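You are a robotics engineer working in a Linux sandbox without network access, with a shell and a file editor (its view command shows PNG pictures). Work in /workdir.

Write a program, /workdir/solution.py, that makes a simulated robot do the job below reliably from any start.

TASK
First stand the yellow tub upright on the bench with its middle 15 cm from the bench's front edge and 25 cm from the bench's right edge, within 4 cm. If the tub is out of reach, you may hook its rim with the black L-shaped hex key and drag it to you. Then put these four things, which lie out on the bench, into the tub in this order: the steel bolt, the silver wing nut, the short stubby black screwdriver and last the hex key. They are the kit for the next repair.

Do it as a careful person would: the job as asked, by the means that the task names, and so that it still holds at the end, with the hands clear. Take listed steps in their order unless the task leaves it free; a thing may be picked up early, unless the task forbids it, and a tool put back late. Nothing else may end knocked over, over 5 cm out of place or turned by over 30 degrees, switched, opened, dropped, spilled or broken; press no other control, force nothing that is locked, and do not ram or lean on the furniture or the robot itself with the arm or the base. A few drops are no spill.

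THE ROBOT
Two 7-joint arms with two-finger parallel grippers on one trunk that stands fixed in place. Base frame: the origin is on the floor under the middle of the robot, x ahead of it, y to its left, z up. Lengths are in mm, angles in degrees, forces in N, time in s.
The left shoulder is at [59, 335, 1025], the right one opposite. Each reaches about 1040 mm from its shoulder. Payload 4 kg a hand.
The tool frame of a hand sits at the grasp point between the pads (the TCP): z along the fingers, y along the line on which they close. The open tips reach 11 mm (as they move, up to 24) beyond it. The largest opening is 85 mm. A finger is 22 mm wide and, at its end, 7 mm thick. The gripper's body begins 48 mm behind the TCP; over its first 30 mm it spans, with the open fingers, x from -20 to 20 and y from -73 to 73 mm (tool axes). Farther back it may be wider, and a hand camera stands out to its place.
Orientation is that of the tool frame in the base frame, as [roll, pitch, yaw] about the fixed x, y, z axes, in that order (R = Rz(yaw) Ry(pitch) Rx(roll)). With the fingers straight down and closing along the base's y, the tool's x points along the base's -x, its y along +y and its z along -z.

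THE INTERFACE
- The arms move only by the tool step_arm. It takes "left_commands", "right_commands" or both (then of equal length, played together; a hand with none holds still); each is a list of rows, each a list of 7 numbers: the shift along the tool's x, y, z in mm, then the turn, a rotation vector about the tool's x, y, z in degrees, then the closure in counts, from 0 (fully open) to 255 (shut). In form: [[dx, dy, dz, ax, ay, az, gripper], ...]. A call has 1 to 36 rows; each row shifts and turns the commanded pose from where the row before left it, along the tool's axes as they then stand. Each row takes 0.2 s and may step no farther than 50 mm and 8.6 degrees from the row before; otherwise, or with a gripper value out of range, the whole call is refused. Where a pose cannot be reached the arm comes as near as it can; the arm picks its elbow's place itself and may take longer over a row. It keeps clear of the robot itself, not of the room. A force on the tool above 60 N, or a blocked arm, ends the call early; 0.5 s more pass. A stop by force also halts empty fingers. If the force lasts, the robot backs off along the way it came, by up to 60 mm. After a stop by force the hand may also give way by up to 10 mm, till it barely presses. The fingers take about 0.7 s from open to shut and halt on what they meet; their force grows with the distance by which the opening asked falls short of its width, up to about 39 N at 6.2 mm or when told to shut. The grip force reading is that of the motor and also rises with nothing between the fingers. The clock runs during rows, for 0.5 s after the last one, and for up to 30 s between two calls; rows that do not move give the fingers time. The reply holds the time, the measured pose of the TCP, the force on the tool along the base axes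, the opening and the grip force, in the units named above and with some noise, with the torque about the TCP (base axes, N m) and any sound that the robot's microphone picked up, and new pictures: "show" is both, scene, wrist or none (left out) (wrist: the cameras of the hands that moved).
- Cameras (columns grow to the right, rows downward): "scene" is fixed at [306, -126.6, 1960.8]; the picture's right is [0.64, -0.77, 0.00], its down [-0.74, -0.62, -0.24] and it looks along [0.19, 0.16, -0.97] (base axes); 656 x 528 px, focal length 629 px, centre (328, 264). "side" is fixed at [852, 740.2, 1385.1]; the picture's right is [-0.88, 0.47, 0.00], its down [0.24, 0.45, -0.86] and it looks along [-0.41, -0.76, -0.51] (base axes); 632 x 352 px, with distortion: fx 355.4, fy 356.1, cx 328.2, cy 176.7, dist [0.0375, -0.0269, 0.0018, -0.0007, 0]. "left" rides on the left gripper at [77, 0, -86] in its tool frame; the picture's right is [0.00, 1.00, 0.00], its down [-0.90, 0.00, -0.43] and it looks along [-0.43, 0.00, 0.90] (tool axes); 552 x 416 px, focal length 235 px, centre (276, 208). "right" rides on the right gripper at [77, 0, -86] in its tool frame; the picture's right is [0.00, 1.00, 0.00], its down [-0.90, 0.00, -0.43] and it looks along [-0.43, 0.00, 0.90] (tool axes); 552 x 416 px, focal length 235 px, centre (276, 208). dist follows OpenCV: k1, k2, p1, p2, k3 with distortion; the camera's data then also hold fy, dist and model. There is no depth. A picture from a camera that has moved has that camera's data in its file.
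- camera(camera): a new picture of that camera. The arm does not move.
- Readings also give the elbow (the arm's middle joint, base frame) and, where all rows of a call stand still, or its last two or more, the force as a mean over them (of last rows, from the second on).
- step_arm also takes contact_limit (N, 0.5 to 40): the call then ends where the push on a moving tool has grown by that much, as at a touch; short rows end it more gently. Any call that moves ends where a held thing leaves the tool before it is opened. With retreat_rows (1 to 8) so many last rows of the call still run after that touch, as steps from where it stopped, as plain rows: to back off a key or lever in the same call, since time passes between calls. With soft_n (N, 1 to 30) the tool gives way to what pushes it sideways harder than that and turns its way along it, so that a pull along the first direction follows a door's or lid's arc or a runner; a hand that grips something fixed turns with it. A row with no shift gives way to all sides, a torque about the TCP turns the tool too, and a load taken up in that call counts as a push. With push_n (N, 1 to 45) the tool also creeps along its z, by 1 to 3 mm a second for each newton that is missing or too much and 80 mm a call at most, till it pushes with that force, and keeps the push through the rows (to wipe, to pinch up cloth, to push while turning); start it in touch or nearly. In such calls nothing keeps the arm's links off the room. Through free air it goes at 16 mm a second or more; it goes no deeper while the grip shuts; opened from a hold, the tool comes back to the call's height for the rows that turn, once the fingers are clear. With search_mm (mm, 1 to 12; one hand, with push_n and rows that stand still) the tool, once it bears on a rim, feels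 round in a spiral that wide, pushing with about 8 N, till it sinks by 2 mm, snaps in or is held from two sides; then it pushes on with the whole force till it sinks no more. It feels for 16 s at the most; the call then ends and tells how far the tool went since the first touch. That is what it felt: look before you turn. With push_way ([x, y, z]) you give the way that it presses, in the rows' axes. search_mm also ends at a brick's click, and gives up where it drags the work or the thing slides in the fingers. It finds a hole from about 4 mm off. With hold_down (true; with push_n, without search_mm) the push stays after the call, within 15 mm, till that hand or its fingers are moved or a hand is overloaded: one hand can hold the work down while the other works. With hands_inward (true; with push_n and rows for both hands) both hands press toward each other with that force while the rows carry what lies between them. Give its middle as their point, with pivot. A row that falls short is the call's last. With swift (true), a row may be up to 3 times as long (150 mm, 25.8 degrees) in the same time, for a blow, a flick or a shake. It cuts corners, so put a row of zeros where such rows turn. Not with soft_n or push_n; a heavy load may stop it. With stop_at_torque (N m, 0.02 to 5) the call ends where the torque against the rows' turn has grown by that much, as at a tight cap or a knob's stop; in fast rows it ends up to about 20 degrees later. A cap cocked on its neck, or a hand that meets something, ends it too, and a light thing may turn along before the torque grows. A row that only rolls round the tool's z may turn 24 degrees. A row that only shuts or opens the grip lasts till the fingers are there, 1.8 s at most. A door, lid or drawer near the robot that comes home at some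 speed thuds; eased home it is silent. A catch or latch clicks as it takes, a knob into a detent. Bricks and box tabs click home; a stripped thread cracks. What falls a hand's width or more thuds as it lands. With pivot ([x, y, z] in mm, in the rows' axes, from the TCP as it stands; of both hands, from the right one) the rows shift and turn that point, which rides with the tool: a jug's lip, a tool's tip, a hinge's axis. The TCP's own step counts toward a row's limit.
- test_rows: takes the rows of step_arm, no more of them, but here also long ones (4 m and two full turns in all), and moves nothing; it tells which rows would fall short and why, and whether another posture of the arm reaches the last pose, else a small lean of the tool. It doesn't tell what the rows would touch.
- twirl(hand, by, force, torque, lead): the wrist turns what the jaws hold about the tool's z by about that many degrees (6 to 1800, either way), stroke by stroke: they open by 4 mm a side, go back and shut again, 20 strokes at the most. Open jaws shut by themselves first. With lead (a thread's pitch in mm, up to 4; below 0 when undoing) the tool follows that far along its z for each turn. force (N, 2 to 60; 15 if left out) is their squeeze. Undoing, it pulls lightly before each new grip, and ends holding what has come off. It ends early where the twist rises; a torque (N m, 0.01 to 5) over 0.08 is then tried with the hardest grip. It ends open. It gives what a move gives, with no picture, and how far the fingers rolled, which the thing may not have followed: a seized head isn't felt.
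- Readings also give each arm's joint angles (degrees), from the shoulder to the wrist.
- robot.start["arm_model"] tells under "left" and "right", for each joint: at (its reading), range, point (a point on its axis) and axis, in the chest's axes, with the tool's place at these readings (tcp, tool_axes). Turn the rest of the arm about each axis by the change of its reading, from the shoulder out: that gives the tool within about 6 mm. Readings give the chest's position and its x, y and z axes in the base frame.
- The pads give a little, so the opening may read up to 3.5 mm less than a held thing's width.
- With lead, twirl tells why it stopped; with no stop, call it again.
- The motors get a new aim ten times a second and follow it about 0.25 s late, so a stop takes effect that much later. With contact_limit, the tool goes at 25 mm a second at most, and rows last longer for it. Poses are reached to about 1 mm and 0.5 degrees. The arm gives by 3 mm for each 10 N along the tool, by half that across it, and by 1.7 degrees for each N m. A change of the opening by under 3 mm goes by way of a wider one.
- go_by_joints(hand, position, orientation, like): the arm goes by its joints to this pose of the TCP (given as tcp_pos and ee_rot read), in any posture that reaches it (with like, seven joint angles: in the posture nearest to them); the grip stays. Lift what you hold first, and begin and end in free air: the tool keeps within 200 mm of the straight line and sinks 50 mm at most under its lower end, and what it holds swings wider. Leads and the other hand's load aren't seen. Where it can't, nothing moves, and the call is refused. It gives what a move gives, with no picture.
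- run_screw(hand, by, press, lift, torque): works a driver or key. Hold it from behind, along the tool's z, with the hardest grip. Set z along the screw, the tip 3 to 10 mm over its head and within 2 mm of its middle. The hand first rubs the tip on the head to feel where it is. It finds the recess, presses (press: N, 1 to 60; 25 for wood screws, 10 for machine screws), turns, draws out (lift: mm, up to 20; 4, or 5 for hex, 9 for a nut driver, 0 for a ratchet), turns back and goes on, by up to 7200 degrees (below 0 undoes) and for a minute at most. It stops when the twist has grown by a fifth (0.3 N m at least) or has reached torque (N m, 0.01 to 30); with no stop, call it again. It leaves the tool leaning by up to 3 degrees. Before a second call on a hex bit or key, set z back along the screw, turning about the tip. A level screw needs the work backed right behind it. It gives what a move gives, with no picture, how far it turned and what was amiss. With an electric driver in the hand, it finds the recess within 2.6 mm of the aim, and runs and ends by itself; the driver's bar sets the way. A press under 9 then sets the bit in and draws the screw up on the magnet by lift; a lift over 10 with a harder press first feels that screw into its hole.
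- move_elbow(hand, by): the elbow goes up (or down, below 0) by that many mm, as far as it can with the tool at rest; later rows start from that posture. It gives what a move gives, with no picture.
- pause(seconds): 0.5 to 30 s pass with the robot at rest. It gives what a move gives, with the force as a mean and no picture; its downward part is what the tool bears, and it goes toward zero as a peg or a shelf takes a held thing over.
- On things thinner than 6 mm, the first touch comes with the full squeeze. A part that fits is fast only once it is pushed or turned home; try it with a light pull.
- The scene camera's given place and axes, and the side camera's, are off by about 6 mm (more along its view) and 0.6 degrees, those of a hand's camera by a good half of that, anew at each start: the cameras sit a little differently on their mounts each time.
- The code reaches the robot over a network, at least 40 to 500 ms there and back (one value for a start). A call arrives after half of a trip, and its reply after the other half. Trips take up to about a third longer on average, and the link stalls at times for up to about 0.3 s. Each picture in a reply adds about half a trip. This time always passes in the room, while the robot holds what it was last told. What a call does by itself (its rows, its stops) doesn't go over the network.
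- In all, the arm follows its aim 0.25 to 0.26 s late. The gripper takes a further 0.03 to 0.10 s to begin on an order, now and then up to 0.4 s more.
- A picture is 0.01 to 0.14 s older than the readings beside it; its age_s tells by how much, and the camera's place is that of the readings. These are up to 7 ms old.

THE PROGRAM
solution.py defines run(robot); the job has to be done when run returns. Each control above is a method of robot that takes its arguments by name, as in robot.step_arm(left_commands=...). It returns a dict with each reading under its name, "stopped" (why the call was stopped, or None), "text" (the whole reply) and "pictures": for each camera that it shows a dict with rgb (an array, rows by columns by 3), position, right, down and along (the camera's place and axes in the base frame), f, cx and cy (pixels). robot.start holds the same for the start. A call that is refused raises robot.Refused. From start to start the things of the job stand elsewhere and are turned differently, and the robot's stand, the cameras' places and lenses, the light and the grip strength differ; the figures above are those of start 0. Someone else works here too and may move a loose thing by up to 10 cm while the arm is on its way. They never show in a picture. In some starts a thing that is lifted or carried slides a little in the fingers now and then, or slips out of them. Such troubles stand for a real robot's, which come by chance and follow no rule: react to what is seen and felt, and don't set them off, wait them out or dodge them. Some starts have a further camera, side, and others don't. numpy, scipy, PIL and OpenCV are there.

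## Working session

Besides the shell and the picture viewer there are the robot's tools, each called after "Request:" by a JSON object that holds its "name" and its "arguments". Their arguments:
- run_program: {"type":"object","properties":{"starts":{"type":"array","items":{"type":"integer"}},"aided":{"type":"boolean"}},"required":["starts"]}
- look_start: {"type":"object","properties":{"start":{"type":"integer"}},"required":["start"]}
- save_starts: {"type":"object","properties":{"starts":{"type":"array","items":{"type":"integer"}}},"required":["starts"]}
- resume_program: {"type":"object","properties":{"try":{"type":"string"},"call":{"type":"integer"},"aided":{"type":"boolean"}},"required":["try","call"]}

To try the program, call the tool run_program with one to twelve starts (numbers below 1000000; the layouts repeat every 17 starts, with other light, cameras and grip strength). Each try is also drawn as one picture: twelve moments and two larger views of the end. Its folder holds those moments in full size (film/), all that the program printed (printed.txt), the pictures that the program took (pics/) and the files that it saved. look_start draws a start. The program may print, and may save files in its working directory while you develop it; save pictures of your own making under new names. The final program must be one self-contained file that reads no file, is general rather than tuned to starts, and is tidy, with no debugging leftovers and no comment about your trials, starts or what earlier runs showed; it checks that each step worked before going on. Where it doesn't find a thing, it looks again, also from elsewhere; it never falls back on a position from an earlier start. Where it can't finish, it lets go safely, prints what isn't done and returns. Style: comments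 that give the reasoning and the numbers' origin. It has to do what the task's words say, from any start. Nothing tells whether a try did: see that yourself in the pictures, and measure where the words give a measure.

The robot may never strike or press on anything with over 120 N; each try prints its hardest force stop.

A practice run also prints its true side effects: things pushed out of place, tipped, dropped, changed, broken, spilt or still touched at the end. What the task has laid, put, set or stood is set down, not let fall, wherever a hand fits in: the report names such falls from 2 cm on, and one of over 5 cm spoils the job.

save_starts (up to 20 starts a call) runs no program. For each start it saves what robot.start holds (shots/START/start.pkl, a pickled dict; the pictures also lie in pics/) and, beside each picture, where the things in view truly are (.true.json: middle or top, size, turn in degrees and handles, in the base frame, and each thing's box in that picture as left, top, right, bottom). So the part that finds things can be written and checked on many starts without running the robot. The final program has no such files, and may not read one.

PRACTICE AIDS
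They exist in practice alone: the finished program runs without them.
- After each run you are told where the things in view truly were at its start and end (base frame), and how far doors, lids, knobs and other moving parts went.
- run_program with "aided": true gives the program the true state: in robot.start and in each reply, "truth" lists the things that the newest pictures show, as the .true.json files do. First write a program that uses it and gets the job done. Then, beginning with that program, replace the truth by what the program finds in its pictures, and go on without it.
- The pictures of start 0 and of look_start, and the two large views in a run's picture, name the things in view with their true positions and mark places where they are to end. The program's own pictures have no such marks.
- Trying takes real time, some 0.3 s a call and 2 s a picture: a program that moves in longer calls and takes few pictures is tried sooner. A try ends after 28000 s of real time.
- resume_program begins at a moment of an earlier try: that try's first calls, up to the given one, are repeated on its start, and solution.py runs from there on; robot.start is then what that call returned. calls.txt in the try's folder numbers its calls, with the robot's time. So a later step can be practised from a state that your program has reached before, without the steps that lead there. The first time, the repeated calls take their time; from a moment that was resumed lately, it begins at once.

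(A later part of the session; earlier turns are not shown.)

```bash
cd /workdir; cat src/d_things.py src/f_relief.py
```

```text
# ---------------------------------------------------------------------------------------------- the things

@dataclass(frozen=True)
class Grip:
    """A way to hold a thing. `angle` is that of the fingers' flat sides; they close across it."""
    x: float
    y: float
    angle: float
    width: float  # of the thing between the pads
    cost: float = 0.0
    slack: float = 2.0  # of that width: the pads give, and round things settle between them


@dataclass(frozen=True)
class Kind:
    """A thing as it lies on the bench, in its own frame. All sizes are measured in close top views of it."""
    name: str
    body: tuple  # strokes (x0, y0, x1, y1, width, height of the underside)
    looks: tuple  # strokes (x0, y0, x1, y1, width, log of the brightness against the bench), painted in order
    plane: float  # the height at which it looks like that from all sides
    filters: tuple  # ways to compare it with a picture, which must all agree; see detail
    step: float  # of the lattice on which it is sought: a quarter of its finest telling feature
    sure: float  # likeness that the thing exceeds in a close look, and that nothing else on the bench comes near
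    grips: tuple
    tips: tuple  # the fingertips' best height while they grip, and the greatest at which they still get hold
    area: float  # mm2 of the tub's floor that it newly covers at the least
    home: tuple  # where in the tub it is drawn to, so that room is left for what follows; y either way
    turns: int = 360  # the turn after which it looks the same again
    flips: tuple = (1,)
    toppled: tuple = ()  # other ways in which it can lie


@dataclass(frozen=True)
class Lead:
    """What may be a thing."""
    likeness: float
    kind: Kind
    frame: Frame

    @property
    def margin(self):
        return self.likeness - self.kind.sure


# A bright thread between dark flanks. A black lead passes for one flank, so the thread must also match by itself.
# The head is too faint to tell the ends apart, so both count as wide.
BOLT = Kind("bolt", body=((-24, 0, 24, 0, 10, 0), (-24, -4, -24, 4, 10, 0), (24, -4, 24, 4, 10, 0)),
            looks=((-19, 0, 19, 0, 21, -0.4), (-23, 0, 23, 0, 6, 0.35)),
            plane=10, filters=((-0.7, 5, 0.6), (0, 5, 0)), step=1.5, sure=0.62,
            grips=(Grip(0, 0, 0, 10), Grip(0, 0, 90, 57, 8, 4)), tips=(1.5, 5), area=250, home=(75, 0), turns=180)
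# After a fall the nut often lies on its side, as a V. Its faces then mirror lamps or shade, so only the strength
# of the contrast counts. It turns between the pads till it bears on its hub or on its wings.
TOPPLED_NUT = Kind("wing nut", body=((-3, 4, 3, 4, 12, 0), (-15, -6, -7, 2, 8, 0), (15, -6, 7, 2, 8, 0)),
                   looks=((-14, -5, -6, 4, 15, -0.25), (14, -5, 6, 4, 15, -0.25), (-3, 7, 3, 7, 17, -0.3),
                          (-15, -6, -7, 2, 6, 0.2), (15, -6, 7, 2, 6, 0.2), (-3, 4, 3, 4, 7, 0.05)),
                   plane=5, filters=((-1.5, 2, 1, 2), (-1.5, 4, 0, 3)), step=1.5, sure=0.71,
                   grips=(Grip(0, 1, 0, 13, 0, 6), Grip(0, -5, 90, 37, 12, 4)), tips=(1, 3), area=100, home=(75, 0))
# A black hole in a bright ring. The wings are too thin to count here; see wing_direction.
NUT = replace(TOPPLED_NUT, body=((0, 0, 0, 0, 14, 0), (-17, 0, 17, 0, 4, 5)),
              looks=((0, 0, 0, 0, 26, -0.2), (0, 0, 0, 0, 19, -0.4), (0, 0, 0, 0, 12.5, 0.2), (0, 0, 0, 0, 6.5, -1.4)),
              plane=10, filters=((-1.5, 4, 1),), step=1, sure=0.57,
              grips=(Grip(0, 0, 0, 12.5, 0, 4), Grip(0, 0, 90, 38, 8, 4)), tips=(1.5, 5), turns=1,
              toppled=(TOPPLED_NUT,))
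# It is taken by the shaft, because with the handle between them the fingers would not reach the tub's floor.
# It may lie level, with the shaft 16 mm high, or rest on its tip; the fingers go low enough for both.
SCREWDRIVER = Kind("screwdriver", body=((-32, 0, -26, 0, 34, 0), (-20, 0, -9, 0, 26, 3), (0, 0, 43, 0, 6, 3)),
                   looks=((-38, -7, -18, -7, 21, -0.85), (-38, 7, -18, 7, 21, -0.85), (-38, 0, -8, 0, 26, -0.8),
                          (1, -8, 1, 8, 10, -0.7), (-40, 0, 0, 0, 17, -0.6), (10, 0, 30, 0, 14, -0.25),
                          (9, 0, 29, 0, 4, 0.15), (33, 0, 42, 0, 6, -1.2)),
                   plane=16, filters=((-1.5, 4, 0.3), (-1.5, 4, 1)), step=1.5, sure=0.55,
                   grips=(Grip(19, 0, 0, 6), Grip(-28, 0, 0, 35, 6, 4)), tips=(3, 7), area=600, home=(-75, 46))
# Its centre of mass is beside x = 12 of the long leg. Being 7 mm flat, it needs the tips right on the bench.
KEY_LEGS = ((-53, 0, 43, 0, 7.5), (43, 0, 50, 3, 7.5), (50, 3, 53, 10, 7.5), (53, 10, 53, 35, 7.5))
KEY = Kind("hex key", body=tuple(leg + (0,) for leg in KEY_LEGS), looks=tuple(leg + (-1.5,) for leg in KEY_LEGS),
           plane=5, filters=((-1.5, 4, 1),), step=2, sure=0.65,
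           grips=(Grip(14, 0, 0, 8.5), Grip(-8, 0, 0, 8.5, 4), Grip(53, 27, 90, 8.5, 8)), tips=(0, 1),
           area=150, home=(0, 0), flips=(1, -1))
KIT = (BOLT, NUT, SCREWDRIVER, KEY)
DOUBT = 0.06  # a likeness this far short of sure is still more than other things reach


def body_gap(kind, points):
    return np.min([stroke_gap(stroke, points) for stroke in kind.body], 0)


def underside(kind):
    """Points (x, y, z) 3 mm apart under a thing that lies on the bench, out to its outline or just beyond."""
    points = lattice(np.arange(-60, 61, 3), np.arange(-42, 43, 3)).reshape(-1, 2)
    return np.vstack([at_z(points[stroke_gap(stroke, points) < 2], BENCH_Z + stroke[5]) for stroke in kind.body])


class Patch:
    """A square top view of the bench. `shade` is the log of the brightness against the bare bench around.

    What shows less than `inset` inside the bench's edges is ignored; they are known to 4 mm.
    """

    def __init__(self, view, bench, centre, half, height, step, inset=5):
        self.step = step
        span = np.arange(-half, half + step / 2, step)
        self.points = lattice(centre[0] + span, centre[1] + span)
        points = at_z(self.points, BENCH_Z + height)
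        visible = view.shows(points) & ~self.tub_in(view, points)
        behind = view.on_plane(view.pixels(points), BENCH_Z)[..., :2]
        self.usable = visible & (bench.to_local(behind).min(-1) > inset)
        self.may_be_middle = shrink(visible, 3 / step) & (bench.to_local(self.points).min(-1) > -5)
        rgb, grey = view.sample(view.rgb, points), view.sample(view.log_grey, points)
        colour = np.log(rgb + 25) - np.log(rgb + 25).mean(2, keepdims=True)
        if self.usable.any():
            grey -= np.median(grey[self.usable])
            colour -= np.median(colour[self.usable], 0)
        # The bare bench is the median over 84 mm, of which even the screwdriver fills only a quarter.
        coarse = cv2.resize(grey * self.usable, None, fx=step / 4, fy=step / 4, interpolation=cv2.INTER_AREA)
        level = cv2.medianBlur(np.clip(coarse * 80 + 128, 0, 255).astype(np.uint8), 21).astype(np.float32)
        shade = (grey - (cv2.resize(level, grey.shape) - 128) / 80) * self.usable
        # Bright areas wider than any of the steel things are mirror images of the lamps.
        glare = grow(shrink(shade > 0.13, 6 / step), 10 / step)
        self.shade = np.clip(shade, -1.5, np.where(glare, 0, 0.5)).astype(np.float32)
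        self.tint = np.maximum(np.linalg.norm(blur(colour, 1), axis=2) - 0.12, 0) * self.usable

    @staticmethod
    def tub_in(view, points):
        """Where the tub, with its label and contents, hides the points."""
        blob = tub_blob(view)
        hidden = np.zeros(view.clear.shape, np.uint8)
        if blob is not None:
            cv2.fillConvexPoly(hidden, cv2.convexHull(np.argwhere(blob)[:, ::-1].astype(np.int32)), 1)
        return view.sample(grow(hidden, 3), points) > 0


def detail(shade, usable, step, darkest, sigma, share, spread=0):
    """A shade, cut off at `darkest`, less a share of all in it that is broader than `sigma`.

    With a `spread` only the strength of the detail is kept, smoothed by that much, and not its sign.
    """
    shade = np.maximum(shade, darkest)
    fine = (shade - share * blur(shade, sigma / step) / np.maximum(blur(usable, sigma / step), 0.2)) * usable
    return blur(np.abs(fine), spread / step) if spread else fine


@functools.lru_cache(maxsize=None)
def template(kind, yaw, flip, step, way):
    """A thing's looks on a lattice, filtered like the picture, and the area in which nothing else should be."""
    margin = 14  # wide enough to take in the lead behind a plug
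    size = max(np.hypot(*stroke[i:i + 2]) + stroke[4] / 2 + margin for stroke in kind.looks for i in (0, 2)) // step
    span = np.arange(-size, size + 1) * step
    points = Frame(0, 0, yaw, flip).to_local(lattice(span, span))
    shade, near = np.zeros(points.shape[:2]), np.zeros(points.shape[:2], bool)
    for stroke in kind.looks:
        gap = stroke_gap(stroke, points)
        shade += (stroke[5] - shade) * np.clip(0.5 - gap / step, 0, 1)
        near |= gap < margin
    return detail(blur(shade, 1), np.ones_like(shade), step, *way) * near, near.astype(np.float32)


def likeness(patch, kind, yaws, flips):
    """For each point of a patch: how like the thing it is there (1 at most), and with which yaw and flip."""
    def correlate(image, kernel):
        return cv2.filter2D(image, -1, kernel, borderType=cv2.BORDER_CONSTANT)

    usable = patch.usable.astype(np.float32)
    details = [detail(patch.shade, usable, patch.step, *way) for way in kind.filters]
    energies = [(seen ** 2 + 4 * patch.tint ** 2).astype(np.float32) for seen in details]  # no thing has a colour
    best, turn = np.full(usable.shape, -1.0), np.zeros((*usable.shape, 2))
    for yaw, flip in itertools.product(yaws, flips):
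        score = patch.may_be_middle
        for way, seen, energy in zip(kind.filters, details, energies):
            shade, near = template(kind, round(yaw) % 360, flip, patch.step, way)
            # Hidden parts are only partly excused, else any sliver at the rim of the view would match.
            expected = 0.7 * correlate(usable, shade ** 2) + 0.3 * np.sum(shade ** 2)
            match = 2 * correlate(seen, shade) / (correlate(energy, near) + expected)
            score = score * np.maximum(match, 0) ** (1 / len(details))
        turn[score > best] = yaw, flip
        best = np.maximum(best, score)
    return best, turn


def sightings(view, bench, kind, centre, half, count=1, like=None, inset=5):
    """The best leads within `half` of a centre; with `like`, on a finer lattice and turned about like that frame."""
    step = kind.step if like is None else 1
    patch = Patch(view, bench, centre, half + 70, kind.plane, step, inset)  # 70 is more than half of any thing
    if like is None:
        score, turn = likeness(patch, kind, range(0, kind.turns, 6), kind.flips)
    else:
        score, turn = likeness(patch, kind, like.yaw + np.arange(-6, 7, 1.5) * (kind.turns > 1), [like.flip])
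    score[np.abs(patch.points - centre[:2]).max(-1) > half] = -1
    found = []
    for _ in range(count):
        peak = np.unravel_index(score.argmax(), score.shape)
        found.append(Lead(float(score[peak]), kind, Frame(*patch.points[peak], turn[peak][0], int(turn[peak][1]))))
        score[np.linalg.norm(patch.points - patch.points[peak], axis=-1) < 40] = -1
    return found


def leads_in(view, bench, kind, centre, half, count):
    """The leads to a thing in all the ways in which it can lie."""
    return [lead for way in (kind, *kind.toppled) for lead in sightings(view, bench, way, centre, half, count)]


def wing_direction(view, nut):
    """The yaw of the nut's wings. Their thin edges hardly show, but each ends in a glint, about 18 mm high."""
    radii = np.arange(12, 19.1, 0.5)
    wing = at_z(lattice(radii, (-3, 0, 3)), BENCH_Z + np.interp(radii, (6, 17), (11, 19)))

    def glint(yaw):
        left, middle, right = view.sample(view.log_grey, replace(nut, yaw=yaw).to_base(wing))
        return np.maximum(middle - np.maximum(left, right), 0).mean() + 0.002

    return max(range(0, 180, 3), key=lambda yaw: glint(yaw) * glint(yaw + 180))


# ---------------------------------------------------------------------------------------------- what is in the way
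# Heights above the bench top are kept in cells of 2 mm. One picture cannot tell a height, so each thing is given
# that of the tallest thing of its breadth on this bench.

MAP = lattice(np.arange(-200, 1200, 2), np.arange(-1000, 1000, 2))
HEIGHT_BY_BREADTH = ((0, 18), (18, 34), (44, 105))  # bolt, screwdriver and fan
DRAWERS = 600  # from the front edge; they hang over the bench from 620 on


def cells(points):
    """The numbers of the map's cells under points."""
    column, row = np.moveaxis(np.rint((np.asarray(points)[..., :2] - MAP[0, 0]) / 2).astype(int), -1, 0)
    return row * MAP.shape[1] + column


def heights_of(mask, step):
    return np.max([grow(shrink(mask, breadth / 2 / step), (breadth / 2 + 2) / step) * np.float32(height)
                   for breadth, height in HEIGHT_BY_BREADTH], 0)


def note_clutter(clutter, view, bench, centre, half):
    """Enters into a map what a view shows round a centre, the tub excepted."""
    patch = Patch(view, bench, np.round(centre / 2) * 2, half // 2 * 2, 6, 2)
    # Stains and shadows are soft and at most 45 % darker than the bench, while things are sharp, dark or coloured.
    thin_dark = cv2.morphologyEx(patch.shade, cv2.MORPH_BLACKHAT, disc(3))
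    thin_bright = cv2.morphologyEx(patch.shade, cv2.MORPH_TOPHAT, disc(3))
    seen = shrink(patch.usable, 4)
    foreign = ((thin_dark > 0.3) | (thin_bright > 0.3) | (patch.shade < -0.6) | (patch.tint > 0.1)) & seen
    foreign = shrink(grow(foreign, 3), 3)  # highlights leave holes
    labels, _ = ndimage.label(foreign)
    foreign &= np.bincount(labels.ravel())[labels] > 20  # specks are marks in the bench top; the nut has 50 cells
    clutter.put(cells(patch.points[seen]), heights_of(foreign, 2)[seen], mode="clip")


def without(clutter, kind, thing):
    """A map with a thing taken out, and with it its deep shadow, which adjoins it and is up to 16 mm wide."""
    near = np.abs(MAP - thing.xy).max(-1) < 90
    gap = np.full(clutter.shape, np.inf)
    gap[near] = body_gap(kind, thing.to_local(MAP[near]))
    labels, _ = ndimage.label((gap < 16) & (clutter > 0) | (gap < 2))
    return clutter * (labels != labels.take(cells(thing.xy)))


def with_tub(clutter, tub, contents):
    """A map with the tub in it. Its walls are drawn 3 mm thicker each way, for the errors of camera and arm."""
    near = np.abs(MAP - tub.xy).max(-1) < 100
    points = tub.to_local(MAP[near])
    column, row = np.clip(np.rint(points - TUB_CELLS[0, 0]), 0, np.array(contents.shape[::-1]) - 1).astype(int).T
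    floor = TUB_FLOOR + heights_of(contents, 1)[row, column]
    notch = (points[:, 0] > 0) & (np.abs(points[:, 1]) < NOTCH_HALF_WIDTH - 3)
    inside = (np.abs(points) < TUB_INSIDE - 3).all(1) & (points[:, 0] > LEDGE + 3 - TUB_INSIDE[0])
    tub_heights = np.where(inside, floor, np.where(notch, NOTCH_HEIGHT, TUB_HEIGHT))
    heights = clutter.copy()
    heights[near] = np.where((np.abs(points) < TUB_OUTSIDE + 3).all(1), tub_heights, clutter[near])
    return heights


def lowest_z(heights, places, yaw, offsets):
    """How far down the TCP can go at each place before one of the points that ride with it meets something."""
    offsets = Frame(0, 0, yaw).to_base(offsets)
    under = cells(np.atleast_2d(places))[:, None] + cells(offsets + (*MAP[0, 0], 0))
    return BENCH_Z + (heights.take(under, mode="clip") - offsets[:, 2].astype(np.float32)).max(1)
```

```bash
cd /workdir; cat src/e_hand.py
```

```text
# ---------------------------------------------------------------------------------------------- the hands

SHOULDERS = {"left": np.array([59, 335, 1025.0]), "right": np.array([59, -335, 1025.0])}
UPPER_ARM, FOREARM, WRIST_TO_TCP = 420.8, 314.3, 309.5  # between the joints of the robot's arm model
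CAMERA = np.array([77, 0, -86.0])  # in the tool frame
FINGERS_DOWN = Rotation.from_euler("x", 180, degrees=True)
OPEN = 85
LET_GO = 9  # by how much the fingers open to let a thing go
TRAVEL_Z = BENCH_Z + 135  # the tips then pass over the tallest thing on the bench, a fan of 102 mm
SWING_Z = TRAVEL_Z + 60  # a move by joints may sink by 50 mm
TOUCH = 3  # N, some five times the force reading's noise


@dataclass(frozen=True)
class Pose:
    """A pose of the TCP. With the fingers down, `yaw` points to the camera's side; `tilt` leans the fingers
    that way and `roll` to the left of it."""
    x: float
    y: float
    z: float
    yaw: float
    tilt: float = 0.0
    roll: float = 0.0

    @property
    def position(self):
        return np.array([self.x, self.y, self.z], float)

    @property
    def rotation(self):
        return Rotation.from_euler("ZXY", [self.yaw, self.roll, -self.tilt], degrees=True) * FINGERS_DOWN

    @property
    def frame(self):
        return Frame(self.x, self.y, self.yaw)

    def to_base(self, points):
        return self.rotation.apply(np.array(points, float)) + self.position

    def leaning(self, points):
        """Points of the tool frame as offsets from the TCP, leaning as in this pose but at yaw 0."""
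        return Pose(0, 0, 0, 0, self.tilt, self.roll).to_base(points)

    def with_point_at(self, point, place):
        """The same orientation, shifted so that a point of the tool frame comes to a place."""
        return Pose(*(np.asarray(place, float) - self.rotation.apply(np.array(point, float))),
                    self.yaw, self.tilt, self.roll)

    def at(self, z):
        return replace(self, z=z)


def twist(side, pose):
    """The yaw against the direction from the shoulder, which is about what the last joint has to turn."""
    return wrap(pose.yaw - heading(pose.position - SHOULDERS[side]))


def in_reach(side, pose):
    """Whether an arm can take a pose, and also come down into it from the travelling height."""
    fingers = pose.rotation.apply([0, 0, 1.0])
    for z in (pose.z, max(pose.z, TRAVEL_Z)):
        wrist = pose.at(z).position - WRIST_TO_TCP * fingers - SHOULDERS[side]
        span = np.linalg.norm(wrist)
        # The elbow's range allows 228 to 735 mm; the last joint turns 175 degrees either way, the one before 117.
        if not 250 < span < 720 or abs(twist(side, pose)) > 140:
            return False
        bend = np.arccos((span ** 2 + FOREARM ** 2 - UPPER_ARM ** 2) / (2 * span * FOREARM))
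        slope = np.arcsin(wrist[2] / span) - bend
        if np.array([*unit(heading(wrist)) * np.cos(slope), np.sin(slope)]) @ fingers < np.cos(np.radians(110)):
            return False
    return True


def strain(side, pose):
    """A cost that keeps the arm away from the ends of its range: about 4 at either of them."""
    return (twist(side, pose) / 70) ** 2 + (distance(pose.position, SHOULDERS[side]) / 400) ** 2


def tip_reach(width):
    """How far the fingertips stand beyond the TCP. They swing on an arc, from 24 mm when shut to 11 when open."""
    return float(np.interp(width, (0, 20, 32, 50, 65, 75, 85), (24, 24, 23.3, 21.3, 18, 15, 11)))


def pad_box(width, side, margin=0.0):
    """The corners of a finger's end (22 by 7.5 by 37 mm) in the tool frame."""
    tip = tip_reach(width)
    return box((-11 - margin, 11 + margin), side * (width / 2 + np.array([-margin, 7.5 + 3 * margin])),
               (tip - 37, tip + margin))


def finger_covers(width):
    """Outlines of what hides the bench from the hand's camera: the gripper's body, the fingers' ends and their links."""
    covers = [box((-90, 24), (-200, 200), (-70, -44))]
    for side in (-1, 1):
        knuckle = box((-90, 20), (side * (width / 2 - 2), side * 200), [tip_reach(width) - 36])
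        covers += [pad_box(width, side, 2), np.vstack([knuckle, box((-90, 20), [0], [-60])])]
    return covers


@functools.lru_cache(maxsize=None)
def hand_points(width):
    """Points in the tool frame on every part of the hand that can meet something on the way down."""
    # A finger's outer side, as measured in pictures: how far out from the pad it is at which distance from the tip.
    out, back = (0, 7.5, 7.6, 16.5, 24.5, 31.5, 36.5, 41.5, 46.5, 52), (0, 0, 37, 41, 44, 49, 56, 62, 67, 80)
    tip, points = tip_reach(width), []
    for step in np.arange(0, len(out) - 0.9, 1 / 3):
        y, z = np.interp(step, range(len(out)), out), np.interp(step, range(len(out)), back)
        thick = 11 if z < 37 else 18
        points.append(box(np.linspace(-thick, thick, 7), np.array([-1, 1]) * min(width / 2 + y, 73), [tip - z]))
    points.append(box(np.linspace(-20, 20, 7), np.linspace(-40, 40, 13), [-48]))  # the gripper's body
    points.append(box(np.linspace(-45, 95, 20), np.linspace(-45, 45, 13), [-72]))  # the wrist and the camera
    return np.vstack(points)


def camera_offset(view, brightest, pose):
    """By how much a hand's camera sits off its given place (along its own axes), or None if that is not clear.

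    The open fingers are at a known place, and at about the distance at which things are grasped. In the
    brightest value that each pixel has had they stand dark against whatever was behind them.
    """
    drawn, found = [], []
    for side in (-1, 1):
        corners = view.pixels(pose.to_base(pad_box(OPEN, side) - (2, 0, 1.5)))  # less its rounded edges
        model = np.ones(brightest.shape, np.float32)
        cv2.fillConvexPoly(model, cv2.convexHull((corners * 16).round().astype(np.int32)), 0, shift=4)
        tip = pose.to_base([0, side * OPEN / 2, tip_reach(OPEN)])
        column, row = view.pixels(tip).round().astype(int)
        fit = cv2.matchTemplate(brightest[row - 42:row + 46, column - 34:column + 35],  # 20 px are 10 mm
                                blur(model, 1)[row - 22:row + 26, column - 14:column + 15], cv2.TM_CCOEFF_NORMED)
        _, score, _, peak = cv2.minMaxLoc(cv2.resize(fit, None, fx=5, fy=5, interpolation=cv2.INTER_CUBIC))
        if score < 0.85:
            return None
        drawn.append(view.pixels(tip) - view.centre)
        found.append(drawn[-1] + (np.array(peak) - 2) / 5 - 20)
    depth = (tip - view.eye) @ view.axes[2]
    true_depth = depth * (drawn[1][0] - drawn[0][0]) / (found[1][0] - found[0][0])
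    return np.array([*(np.mean(drawn, 0) * depth - np.mean(found, 0) * true_depth) / view.focal, depth - true_depth])


@dataclass(frozen=True, eq=False)
class Load:
    """What a hand holds. It stays as level as it lay, so the hand's lean is that of the grasp throughout."""
    width: float  # between the pads
    slack: float
    points: np.ndarray  # under it, as offsets from the TCP at yaw 0
    rest_z: float  # of the TCP, when the load lies on the bench

    @classmethod
    def of(cls, points, grasp, grip):
        return cls(grip.width, grip.slack, grasp.frame.to_local(points) - (0, 0, grasp.z), grasp.z)


class Hand:
    def __init__(self, robot, side):
        self.robot, self.side = robot, side
        self.mirror = -1 if side == "left" else 1  # the sense in which joints 1 and 7 turn the hand
        self.reading = robot.start
        self.closure = 0
        self.load = None
        self.parked = False
        self.brightest, self.offset = 0, np.zeros(3)
        self.calibrate(robot.start["pictures"][side])

    @property
    def width(self):
        return self.reading[f"{self.side}_gripper_width"]

    @property
    def joints(self):
        return self.reading[f"{self.side}_joint angles"]

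    @property
    def pose(self):
        rotation = Rotation.from_euler("xyz", self.reading[f"{self.side}_ee_rot"], degrees=True)
        yaw, roll, tilt = (rotation * FINGERS_DOWN).as_euler("ZXY", degrees=True)
        return Pose(*self.reading[f"{self.side}_tcp_pos"], yaw, -tilt, roll)

    def calibrate(self, picture):
        if self.width > OPEN - 1:
            grey = np.asarray(picture["rgb"], np.float32).mean(2)
            self.brightest = np.maximum(self.brightest, np.minimum(grey / np.median(grey[:len(grey) // 2]), 1))
            offset = camera_offset(View(picture), self.brightest, self.pose)
            self.offset = self.offset if offset is None else offset

    def look(self):
        picture = self.robot.camera(camera=self.side)["pictures"][self.side]
        self.calibrate(picture)
        return View(picture, [self.pose.to_base(cover) for cover in finger_covers(self.width)], self.offset)

    def play(self, rows, **options):
        """Runs rows in calls of 36 at most, and tells whether something stopped them."""
        for first in range(0, len(rows), 36):
            commands = [[*map(float, row), self.closure] for row in rows[first:first + 36]]
            self.reading = self.robot.step_arm(**{f"{self.side}_commands": commands}, **options)
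            if self.load and self.width < self.load.width / 2:
                self.load = None
                raise Setback("the load slipped out of the fingers")
            if self.reading["stopped"]:
                return True
        return False

    def open_to(self, width):
        """Sets the opening; the table gives the closure counts at which these openings were read."""
        closure = int(np.interp(width, (0, 11.2, 21.1, 42.6, 64.5, OPEN), (255, 220, 192, 128, 64, 0)))
        if closure != self.closure:
            self.closure, self.load = closure, None
            self.play([np.zeros(6)] * 3)

    def grip(self, load):
        """Shuts the fingers. The width at which they halt tells whether they have what they were meant to."""
        opening = self.width
        self.open_to(0)
        if abs(self.width - load.width) > load.slack or self.width < load.width / 2:
            found = self.width
            self.open_to(opening)
            raise Setback(f"the fingers halted at {found} mm instead of {load.width} mm")
        self.load = load

    def between(self, start, end, step, level):
        """Poses from after `start` up to `end`, no more than `step` mm and 7.5 degrees apart.

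        With `level` the lean turns with the hand, as a load needs it; else it keeps its way in the room, for reach.
        """
        turn_from = twist(self.side, start)
        if abs(turn_from) > 120 and turn_from * self.mirror * self.joints[6] < 0 and start == self.pose:
            turn_from -= 360 * np.sign(turn_from)  # near half a turn, the joint tells which way it is wound
        # The yaw changes so that the last joint does not pass its end, even if that is the longer way round.
        swing = wrap(heading(end.position - SHOULDERS[self.side]) - heading(start.position - SHOULDERS[self.side]))
        turn = swing + twist(self.side, end) - turn_from
        leans = np.array([(start.tilt, start.roll), (end.tilt, end.roll)])
        if not level:
            leans = np.array([Frame(0, 0, pose.yaw).to_base(lean) for pose, lean in zip((start, end), leans)])
        angle = np.hypot(turn, np.linalg.norm(leans[1] - leans[0]))
        count = int(max(np.linalg.norm(end.position - start.position) / step, angle / 7.5)) + 1
        poses = []
        for share in np.linspace(0, 1, count + 1)[1:]:
            yaw, lean = start.yaw + share * turn, leans[0] + share * (leans[1] - leans[0])
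            lean = lean if level else Frame(0, 0, yaw).to_local(lean)
            poses.append(Pose(*(start.position + share * (end.position - start.position)), yaw, *lean))
        return poses

    def move(self, waypoints, step=40, **options):
        """Goes through waypoints in straight lines, and tells whether something stopped it."""
        self.parked = False
        rows, last = [], self.pose
        for waypoint in waypoints:
            for pose in self.between(last, waypoint, step, level=self.load is not None):
                back = last.rotation.inv()
                rows.append([*back.apply(pose.position - last.position), *(back * pose.rotation).as_rotvec(True)])
                last = pose
        return self.play(rows + [np.zeros(6)] * (0 if options else 2), **options)

    def miss(self, goal):
        """How far the hand is from a pose, in mm or in degrees, whichever is more."""
        turn = np.degrees((self.pose.rotation.inv() * goal.rotation).magnitude())
        return max(np.linalg.norm(self.pose.position - goal.position), turn)

    def move_freely(self, waypoints, step=40):
        if self.move(waypoints, step):
            raise Setback(f"the {self.side} arm was stopped ({self.reading['stopped']})")

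    def settle(self, goal):
        """Rows count from the commanded pose, not from the measured one, which leaves a few mm after a long way.
        Short moves take them out."""
        for tolerance in (1.2, 2.5):
            if tolerance < self.miss(goal) < 15:
                self.move_freely([goal])
        if self.miss(goal) > 5:
            raise Setback(f"the {self.side} arm did not reach its pose")

    def unwind(self, goal):
        """Goes to above a pose by joints, into the posture with the elbow straight up."""
        self.move_freely([self.pose.at(max(self.pose.z, SWING_Z))])
        goal = goal.at(max(goal.z, SWING_Z))
        first, last = heading(goal.position - SHOULDERS[self.side]), twist(self.side, goal)
        try:
            self.reading = self.robot.go_by_joints(
                hand=self.side, position=goal.position.tolist(), orientation=goal.rotation.as_euler("xyz", True).tolist(),
                like=[self.mirror * first, 30, 0, 80, 0, 70, self.mirror * last])
        except self.robot.Refused as refusal:
            raise Setback(f"the {self.side} arm could not be unwound") from refusal

    def travel(self, goal):
        """Takes the empty hand to a pose at travelling height or above."""
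        self.withdraw()
        self.move_freely([goal])
        # Over many rows joints 1 and 3 wind up against each other, till one of them is at its end.
        if abs(self.joints[2]) > 60 or self.miss(goal) > 15:
            self.unwind(goal)
            self.move_freely([goal])
        self.settle(goal)

    def lower(self, goal):
        """Goes down until the pose is reached or something is touched, and tells how far above it the hand is."""
        self.move([goal], contact_limit=TOUCH)
        return self.pose.z - goal.z

    def withdraw(self):
        """Goes straight up, slowly, so that nothing close to the fingers is flicked away."""
        if self.pose.z < TRAVEL_Z - 5:
            self.move([self.pose.at(TRAVEL_Z)], step=15)

    def carry(self, way):
        self.move_freely(way[:1], step=12)
        self.move_freely(way[1:], step=25)
        self.settle(way[-1])

    def set_down(self, release, highest=np.inf):
        """Lowers the load until it is borne, and lets go unless the TCP is then still above `highest`."""
        # A load that has sagged in the fingers touches early, and a second push turns it back.
        if self.lower(release.at(release.z - 3)) > 13:
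            self.lower(release.at(release.z - 3))
        if self.pose.z > highest:
            raise Setback("the load met something before it was low enough")
        self.open_to(max(self.width + LET_GO, 14))
        self.withdraw()

    def let_go(self):
        """Frees and raises the hand. A load that is still held is lowered until it is borne."""
        if self.load:
            self.set_down(self.pose.at(self.load.rest_z))
        if self.width < 5:
            self.open_to(14)
        self.withdraw()

    def park(self):
        """Out to the side, clear of the other arm and of the scene camera's view."""
        if not self.parked:
            self.travel(Pose(320, -620 * self.mirror, 1050, -47 * self.mirror))
            self.parked = True
```

```bash
cd /workdir; cat src/g_plans.py
```

```text
# ---------------------------------------------------------------------------------------------- plans
# Costs are roughly in mm of height from which a thing would be let go, so that they can be added.

# A wall is 3 mm thick. One that stands askew keeps the pads up to 7 mm farther apart until the tub is lifted.
TUB_GRIPS = ([Grip(x, y, 0, 3, abs(x) / 25, 7) for x in range(-50, 51, 25) for y in (-47.5, 47.5)]
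             + [Grip(x, y, 90, 3, 4, 7) for x in (-77, 77) for y in (-20, 0, 20)])
TUB_OPENING = 36
HIGHEST_RELEASE = 40  # of a thing's underside: on top of the screwdriver, and no higher than the notch


@dataclass(frozen=True, eq=False)
class Plan:
    cost: float
    hand: Hand
    grasp: Pose
    opening: float
    load: Load
    release: Pose = None  # the lowest that the hand may go; it stops sooner where its load is borne
    highest: float = np.inf  # if the TCP is stopped above this, the load is not where it should be


def viewpoint(side, target, span):
    """The least strained pose that shows a point from a distance, with its cost; None if it is out of reach.

    The point is seen 12 degrees off the fingers' direction, where it is in the middle of what they leave free.
    """
    sight = CAMERA + span * np.array([-np.sin(np.radians(12)), 0, np.cos(np.radians(12))])
    options = []
    for turn, tilt in itertools.product((0, -60, 60, -120, 120), (12, 0, 20, 28, 36, 44, 52)):
        pose = Pose(0, 0, 0, heading(target - SHOULDERS[side]) + turn, tilt).with_point_at(sight, target)
        pose = pose.at(max(pose.z, TRAVEL_Z))
        if in_reach(side, pose):
            options.append((strain(side, pose) + abs(tilt - 12) / 4, pose))
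    return min(options, key=lambda option: option[0], default=None)


def can_carry(hand, start, end):
    return all(in_reach(hand.side, pose) for pose in hand.between(start, end, 40, level=True))


def tub_grasps(hands, tub, heights):
    """Ways to pinch a wall of the tub, the best first. Leaning within the wall's plane adds up to 240 mm of reach."""
    bottom = tub.to_base(box(np.linspace(-79, 79, 21), np.linspace(-49, 49, 13), [BENCH_Z]))
    plans = []
    for hand, grip, turn, tilt in itertools.product(hands, TUB_GRIPS, (0, 180), range(-50, 51, 10)):
        top = NOTCH_HEIGHT if grip.x > TUB_INSIDE[0] else TUB_HEIGHT
        # The tips go 30 mm under the rim. A tub that slips while it is lifted over something then leaves the
        # fingers, which ends the move, and is not dragged on.
        aim = (*tub.to_base([grip.x, grip.y]), BENCH_Z + top - 12)
        pose = Pose(0, 0, 0, tub.yaw + grip.angle + turn, tilt).with_point_at((0, 0, tip_reach(0) - 18), aim)
        if in_reach(hand.side, pose):
            free_z = lowest_z(heights, pose.position, pose.yaw, pose.leaning(hand_points(TUB_OPENING)))[0] + 3
            short = max(free_z - pose.z, 0)
            if short < 8:
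                pose = pose.at(pose.z + short)
                cost = grip.cost + abs(tilt) / 8 + short / 2 + strain(hand.side, pose)
                plans.append(Plan(cost, hand, pose, TUB_OPENING, Load.of(bottom, pose, grip)))
    return sorted(plans, key=lambda plan: plan.cost)


def tub_places(bench, clutter, things):
    """For each turn of the tub its best free place at the goal, as (cost, frame).

    The task leaves the turn free. It is used, with up to 20 mm of the tolerance, to leave the fingers room round
    the `things` (points) that are still to be picked up: 65 mm, which is half of the hand's breadth at the rim.
    """
    footprint = box(np.linspace(-85, 85, 43), np.linspace(-55, 55, 28), [0])
    shifts = lattice(np.arange(-20, 21, 5), np.arange(-20, 21, 5)).reshape(-1, 2)
    shifts = shifts[np.linalg.norm(shifts, axis=1) <= 20]
    middles = bench.to_base(GOAL + shifts)
    places = []
    for yaw in bench.yaw + np.arange(0, 360, 10):
        free = lowest_z(clutter, middles, yaw, footprint) <= BENCH_Z
        beyond = np.abs(Frame(0, 0, yaw).to_local(things[:, :2] - middles[:, None])) - TUB_OUTSIDE
        room = np.linalg.norm(np.maximum(beyond, 0), axis=-1).min(1, initial=65)
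        costs = np.where(free, np.linalg.norm(shifts, axis=1) / 5 + (65 - room) / 2, np.inf)
        if free.any():
            places.append((costs.min(), Frame(*middles[costs.argmin()], yaw)))
    return places


def plan_tub(grasps, tub, places):
    """The best pair of grasp and place that one hand can join; None if there is none."""
    plans = []
    for plan, (cost, place) in itertools.product(grasps, places):
        x, y = place.to_base(tub.to_local(plan.grasp.frame.xy))
        release = replace(plan.grasp, x=x, y=y, yaw=plan.grasp.yaw + place.yaw - tub.yaw)
        cost += plan.cost + strain(plan.hand.side, release) + abs(wrap(place.yaw - tub.yaw)) / 90
        plans.append(replace(plan, cost=cost, release=release))
    plans.sort(key=lambda plan: plan.cost)
    return next((plan for plan in plans if can_carry(plan.hand, plan.grasp, plan.release)), None)


def thing_grasps(hands, kind, thing, heights):
    """Ways to take a thing from the bench without touching anything else, the best first."""
    points = thing.to_base(underside(kind))
    leans = itertools.product((0, -12, 12, -25, 25, -38, 38), (0, -12, 12))
    plans = []
    for hand, grip, turn, (tilt, roll) in itertools.product(hands, kind.grips, (0, 180), list(leans)):
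        # A tilted pad has only one corner down at the thing, so the aim shifts toward that corner.
        pose = Pose(0, 0, 0, thing.yaw + thing.flip * grip.angle + turn, tilt, roll)
        pose = pose.with_point_at((-0.18 * tilt, 0, tip_reach(grip.width)), (*thing.to_base([grip.x, grip.y]), 0))
        pads = np.vstack([pad_box(grip.width, side) for side in (-1, 1)])
        pose = pose.at(BENCH_Z + kind.tips[0] - pose.leaning(pads)[:, 2].min())
        upper_pad = kind.tips[0] + (grip.width + 7.5) * abs(np.sin(np.radians(roll)))
        if upper_pad > kind.tips[1] or not in_reach(hand.side, pose):
            continue
        for spare, tightness in ((20, 0), (11, 5)):
            opening = grip.width + spare
            swept = box(np.linspace(-11, 11, 7), np.linspace(-opening / 2, opening / 2, 9), [tip_reach(opening)])
            offsets = pose.leaning(np.vstack([hand_points(opening), swept]))
            short = max(lowest_z(heights, pose.position, pose.yaw, offsets)[0] - pose.z, 0)
            if upper_pad + short <= kind.tips[1]:
                grasp = pose.at(pose.z + short)
                cost = grip.cost + tightness + abs(tilt) / 3 + abs(roll) / 2 + strain(hand.side, pose)
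                plans.append(Plan(cost, hand, grasp, opening, Load.of(points, grasp, grip)))
                break
    return sorted(plans, key=lambda plan: plan.cost)


def with_release(plan, kind, tub, heights):
    """The plan completed by the place and turn at which the thing gets lowest into the tub, if there is any."""
    places = MAP[::2, ::2][np.abs(MAP[::2, ::2] - tub.xy).max(-1) < 90]
    places = places[(np.abs(tub.to_local(places)) < TUB_INSIDE - 8).all(1)]
    hand = plan.grasp.leaning(hand_points(plan.load.width + LET_GO))
    options = []
    for yaw in tub.yaw + np.arange(0, 360, 10):
        load_z = lowest_z(heights, places, yaw, plan.load.points)
        fits = load_z < plan.load.rest_z + HIGHEST_RELEASE
        if fits.any():
            hand_z = np.maximum(lowest_z(heights, places[fits], yaw, hand), plan.load.rest_z + TUB_FLOOR)
            height = np.maximum(load_z[fits], hand_z) - plan.load.rest_z
            x, y = tub.to_local(places[fits] + Frame(0, 0, yaw).to_base(plan.load.points[:, :2].mean(0))).T
            costs = np.maximum(height / 2, height - 9) + np.hypot(x - kind.home[0], np.abs(y) - kind.home[1]) / 5
            best = costs.argmin()
            release = Pose(*places[fits][best], hand_z[best], yaw, plan.grasp.tilt, plan.grasp.roll)
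            if height[best] < HIGHEST_RELEASE:
                # The 15 mm allow for a load that sags; the rim and the notch would stop it higher.
                options.append(replace(plan, cost=plan.cost + costs[best] + strain(plan.hand.side, release),
                                       release=release, highest=plan.load.rest_z + height[best] + 15))
    options.sort(key=lambda option: option.cost)
    return next((option for option in options if can_carry(plan.hand, plan.grasp, option.release)),
                replace(plan, cost=plan.cost + 1000))


def carrying_way(hand, goal, bench, heights, lift, clearance):
    """Waypoints that take a hand's load to above a pose: at least `lift` over the bench, `clearance` over things.

    What slips should not fall far, nor on anything, so the way bends round things where it can and keeps low.
    It never sinks, which would press a load that has slid in the fingers on the bench.
    """
    start, rest_z = hand.pose, hand.load.rest_z
    heights = cv2.dilate(heights, disc(6))  # the arm cuts corners by up to 12 mm
    offsets = np.vstack([hand.load.points, start.leaning(hand_points(hand.load.width))])
    goal = goal.at(start.z)
    straight = hand.between(start, goal, 18, level=True)
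    middle = straight[len(straight) // 2]
    ways = []
    for dx, dy in itertools.product(range(-180, 181, 45), repeat=2):
        via = replace(middle, x=middle.x + dx, y=middle.y + dy)
        if (dx or dy) and not (bench.to_local(via.frame.xy).min() > 80 and in_reach(hand.side, via)):
            continue
        way = [start, *hand.between(start, via, 18, level=True), *hand.between(via, goal, 18, level=True)]
        needed = np.array([lowest_z(heights, pose.position, pose.yaw, offsets)[0] for pose in way]) - rest_z
        lifts = np.maximum.accumulate(np.where(needed > 4, needed + clearance, lift))
        lifts = np.append(lifts[1:], lifts[-1])  # it rises one waypoint ahead
        lengths = np.array([distance(a.position, b.position) for a, b in zip(way, way[1:])])
        ways.append((lengths @ (lifts[1:] + 10), [pose.at(rest_z + up) for pose, up in zip(way, lifts)]))
    ways = [way for _, way in sorted(ways, key=lambda way: way[0])]
    return next((way for way in ways if all(in_reach(hand.side, pose) for pose in way)), ways[0])


def free_spot(hand, bench, heights):
    """A pose that lays a hand's load on the bench with room all round, as near to the goal as that allows."""
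    start, goal = hand.pose, bench.to_base(GOAL)
    spots = bench.to_base(lattice(np.arange(80, 400, 15), np.arange(80, 700, 15))).reshape(-1, 2)
    spots = sorted((spot for spot in spots if distance(spot, goal) > 190), key=lambda spot: distance(spot, goal))
    for room in (50, 20):
        roomy = cv2.dilate(heights, disc(room / 2))
        for spot in spots:
            yaw = heading(spot - SHOULDERS[hand.side][:2]) + twist(hand.side, start)
            pose = Pose(*spot, hand.load.rest_z, yaw, start.tilt, start.roll)
            if lowest_z(roomy, spot, yaw, hand.load.points)[0] < pose.z + 1 and can_carry(hand, start, pose):
                return pose
    return start.at(hand.load.rest_z)
```

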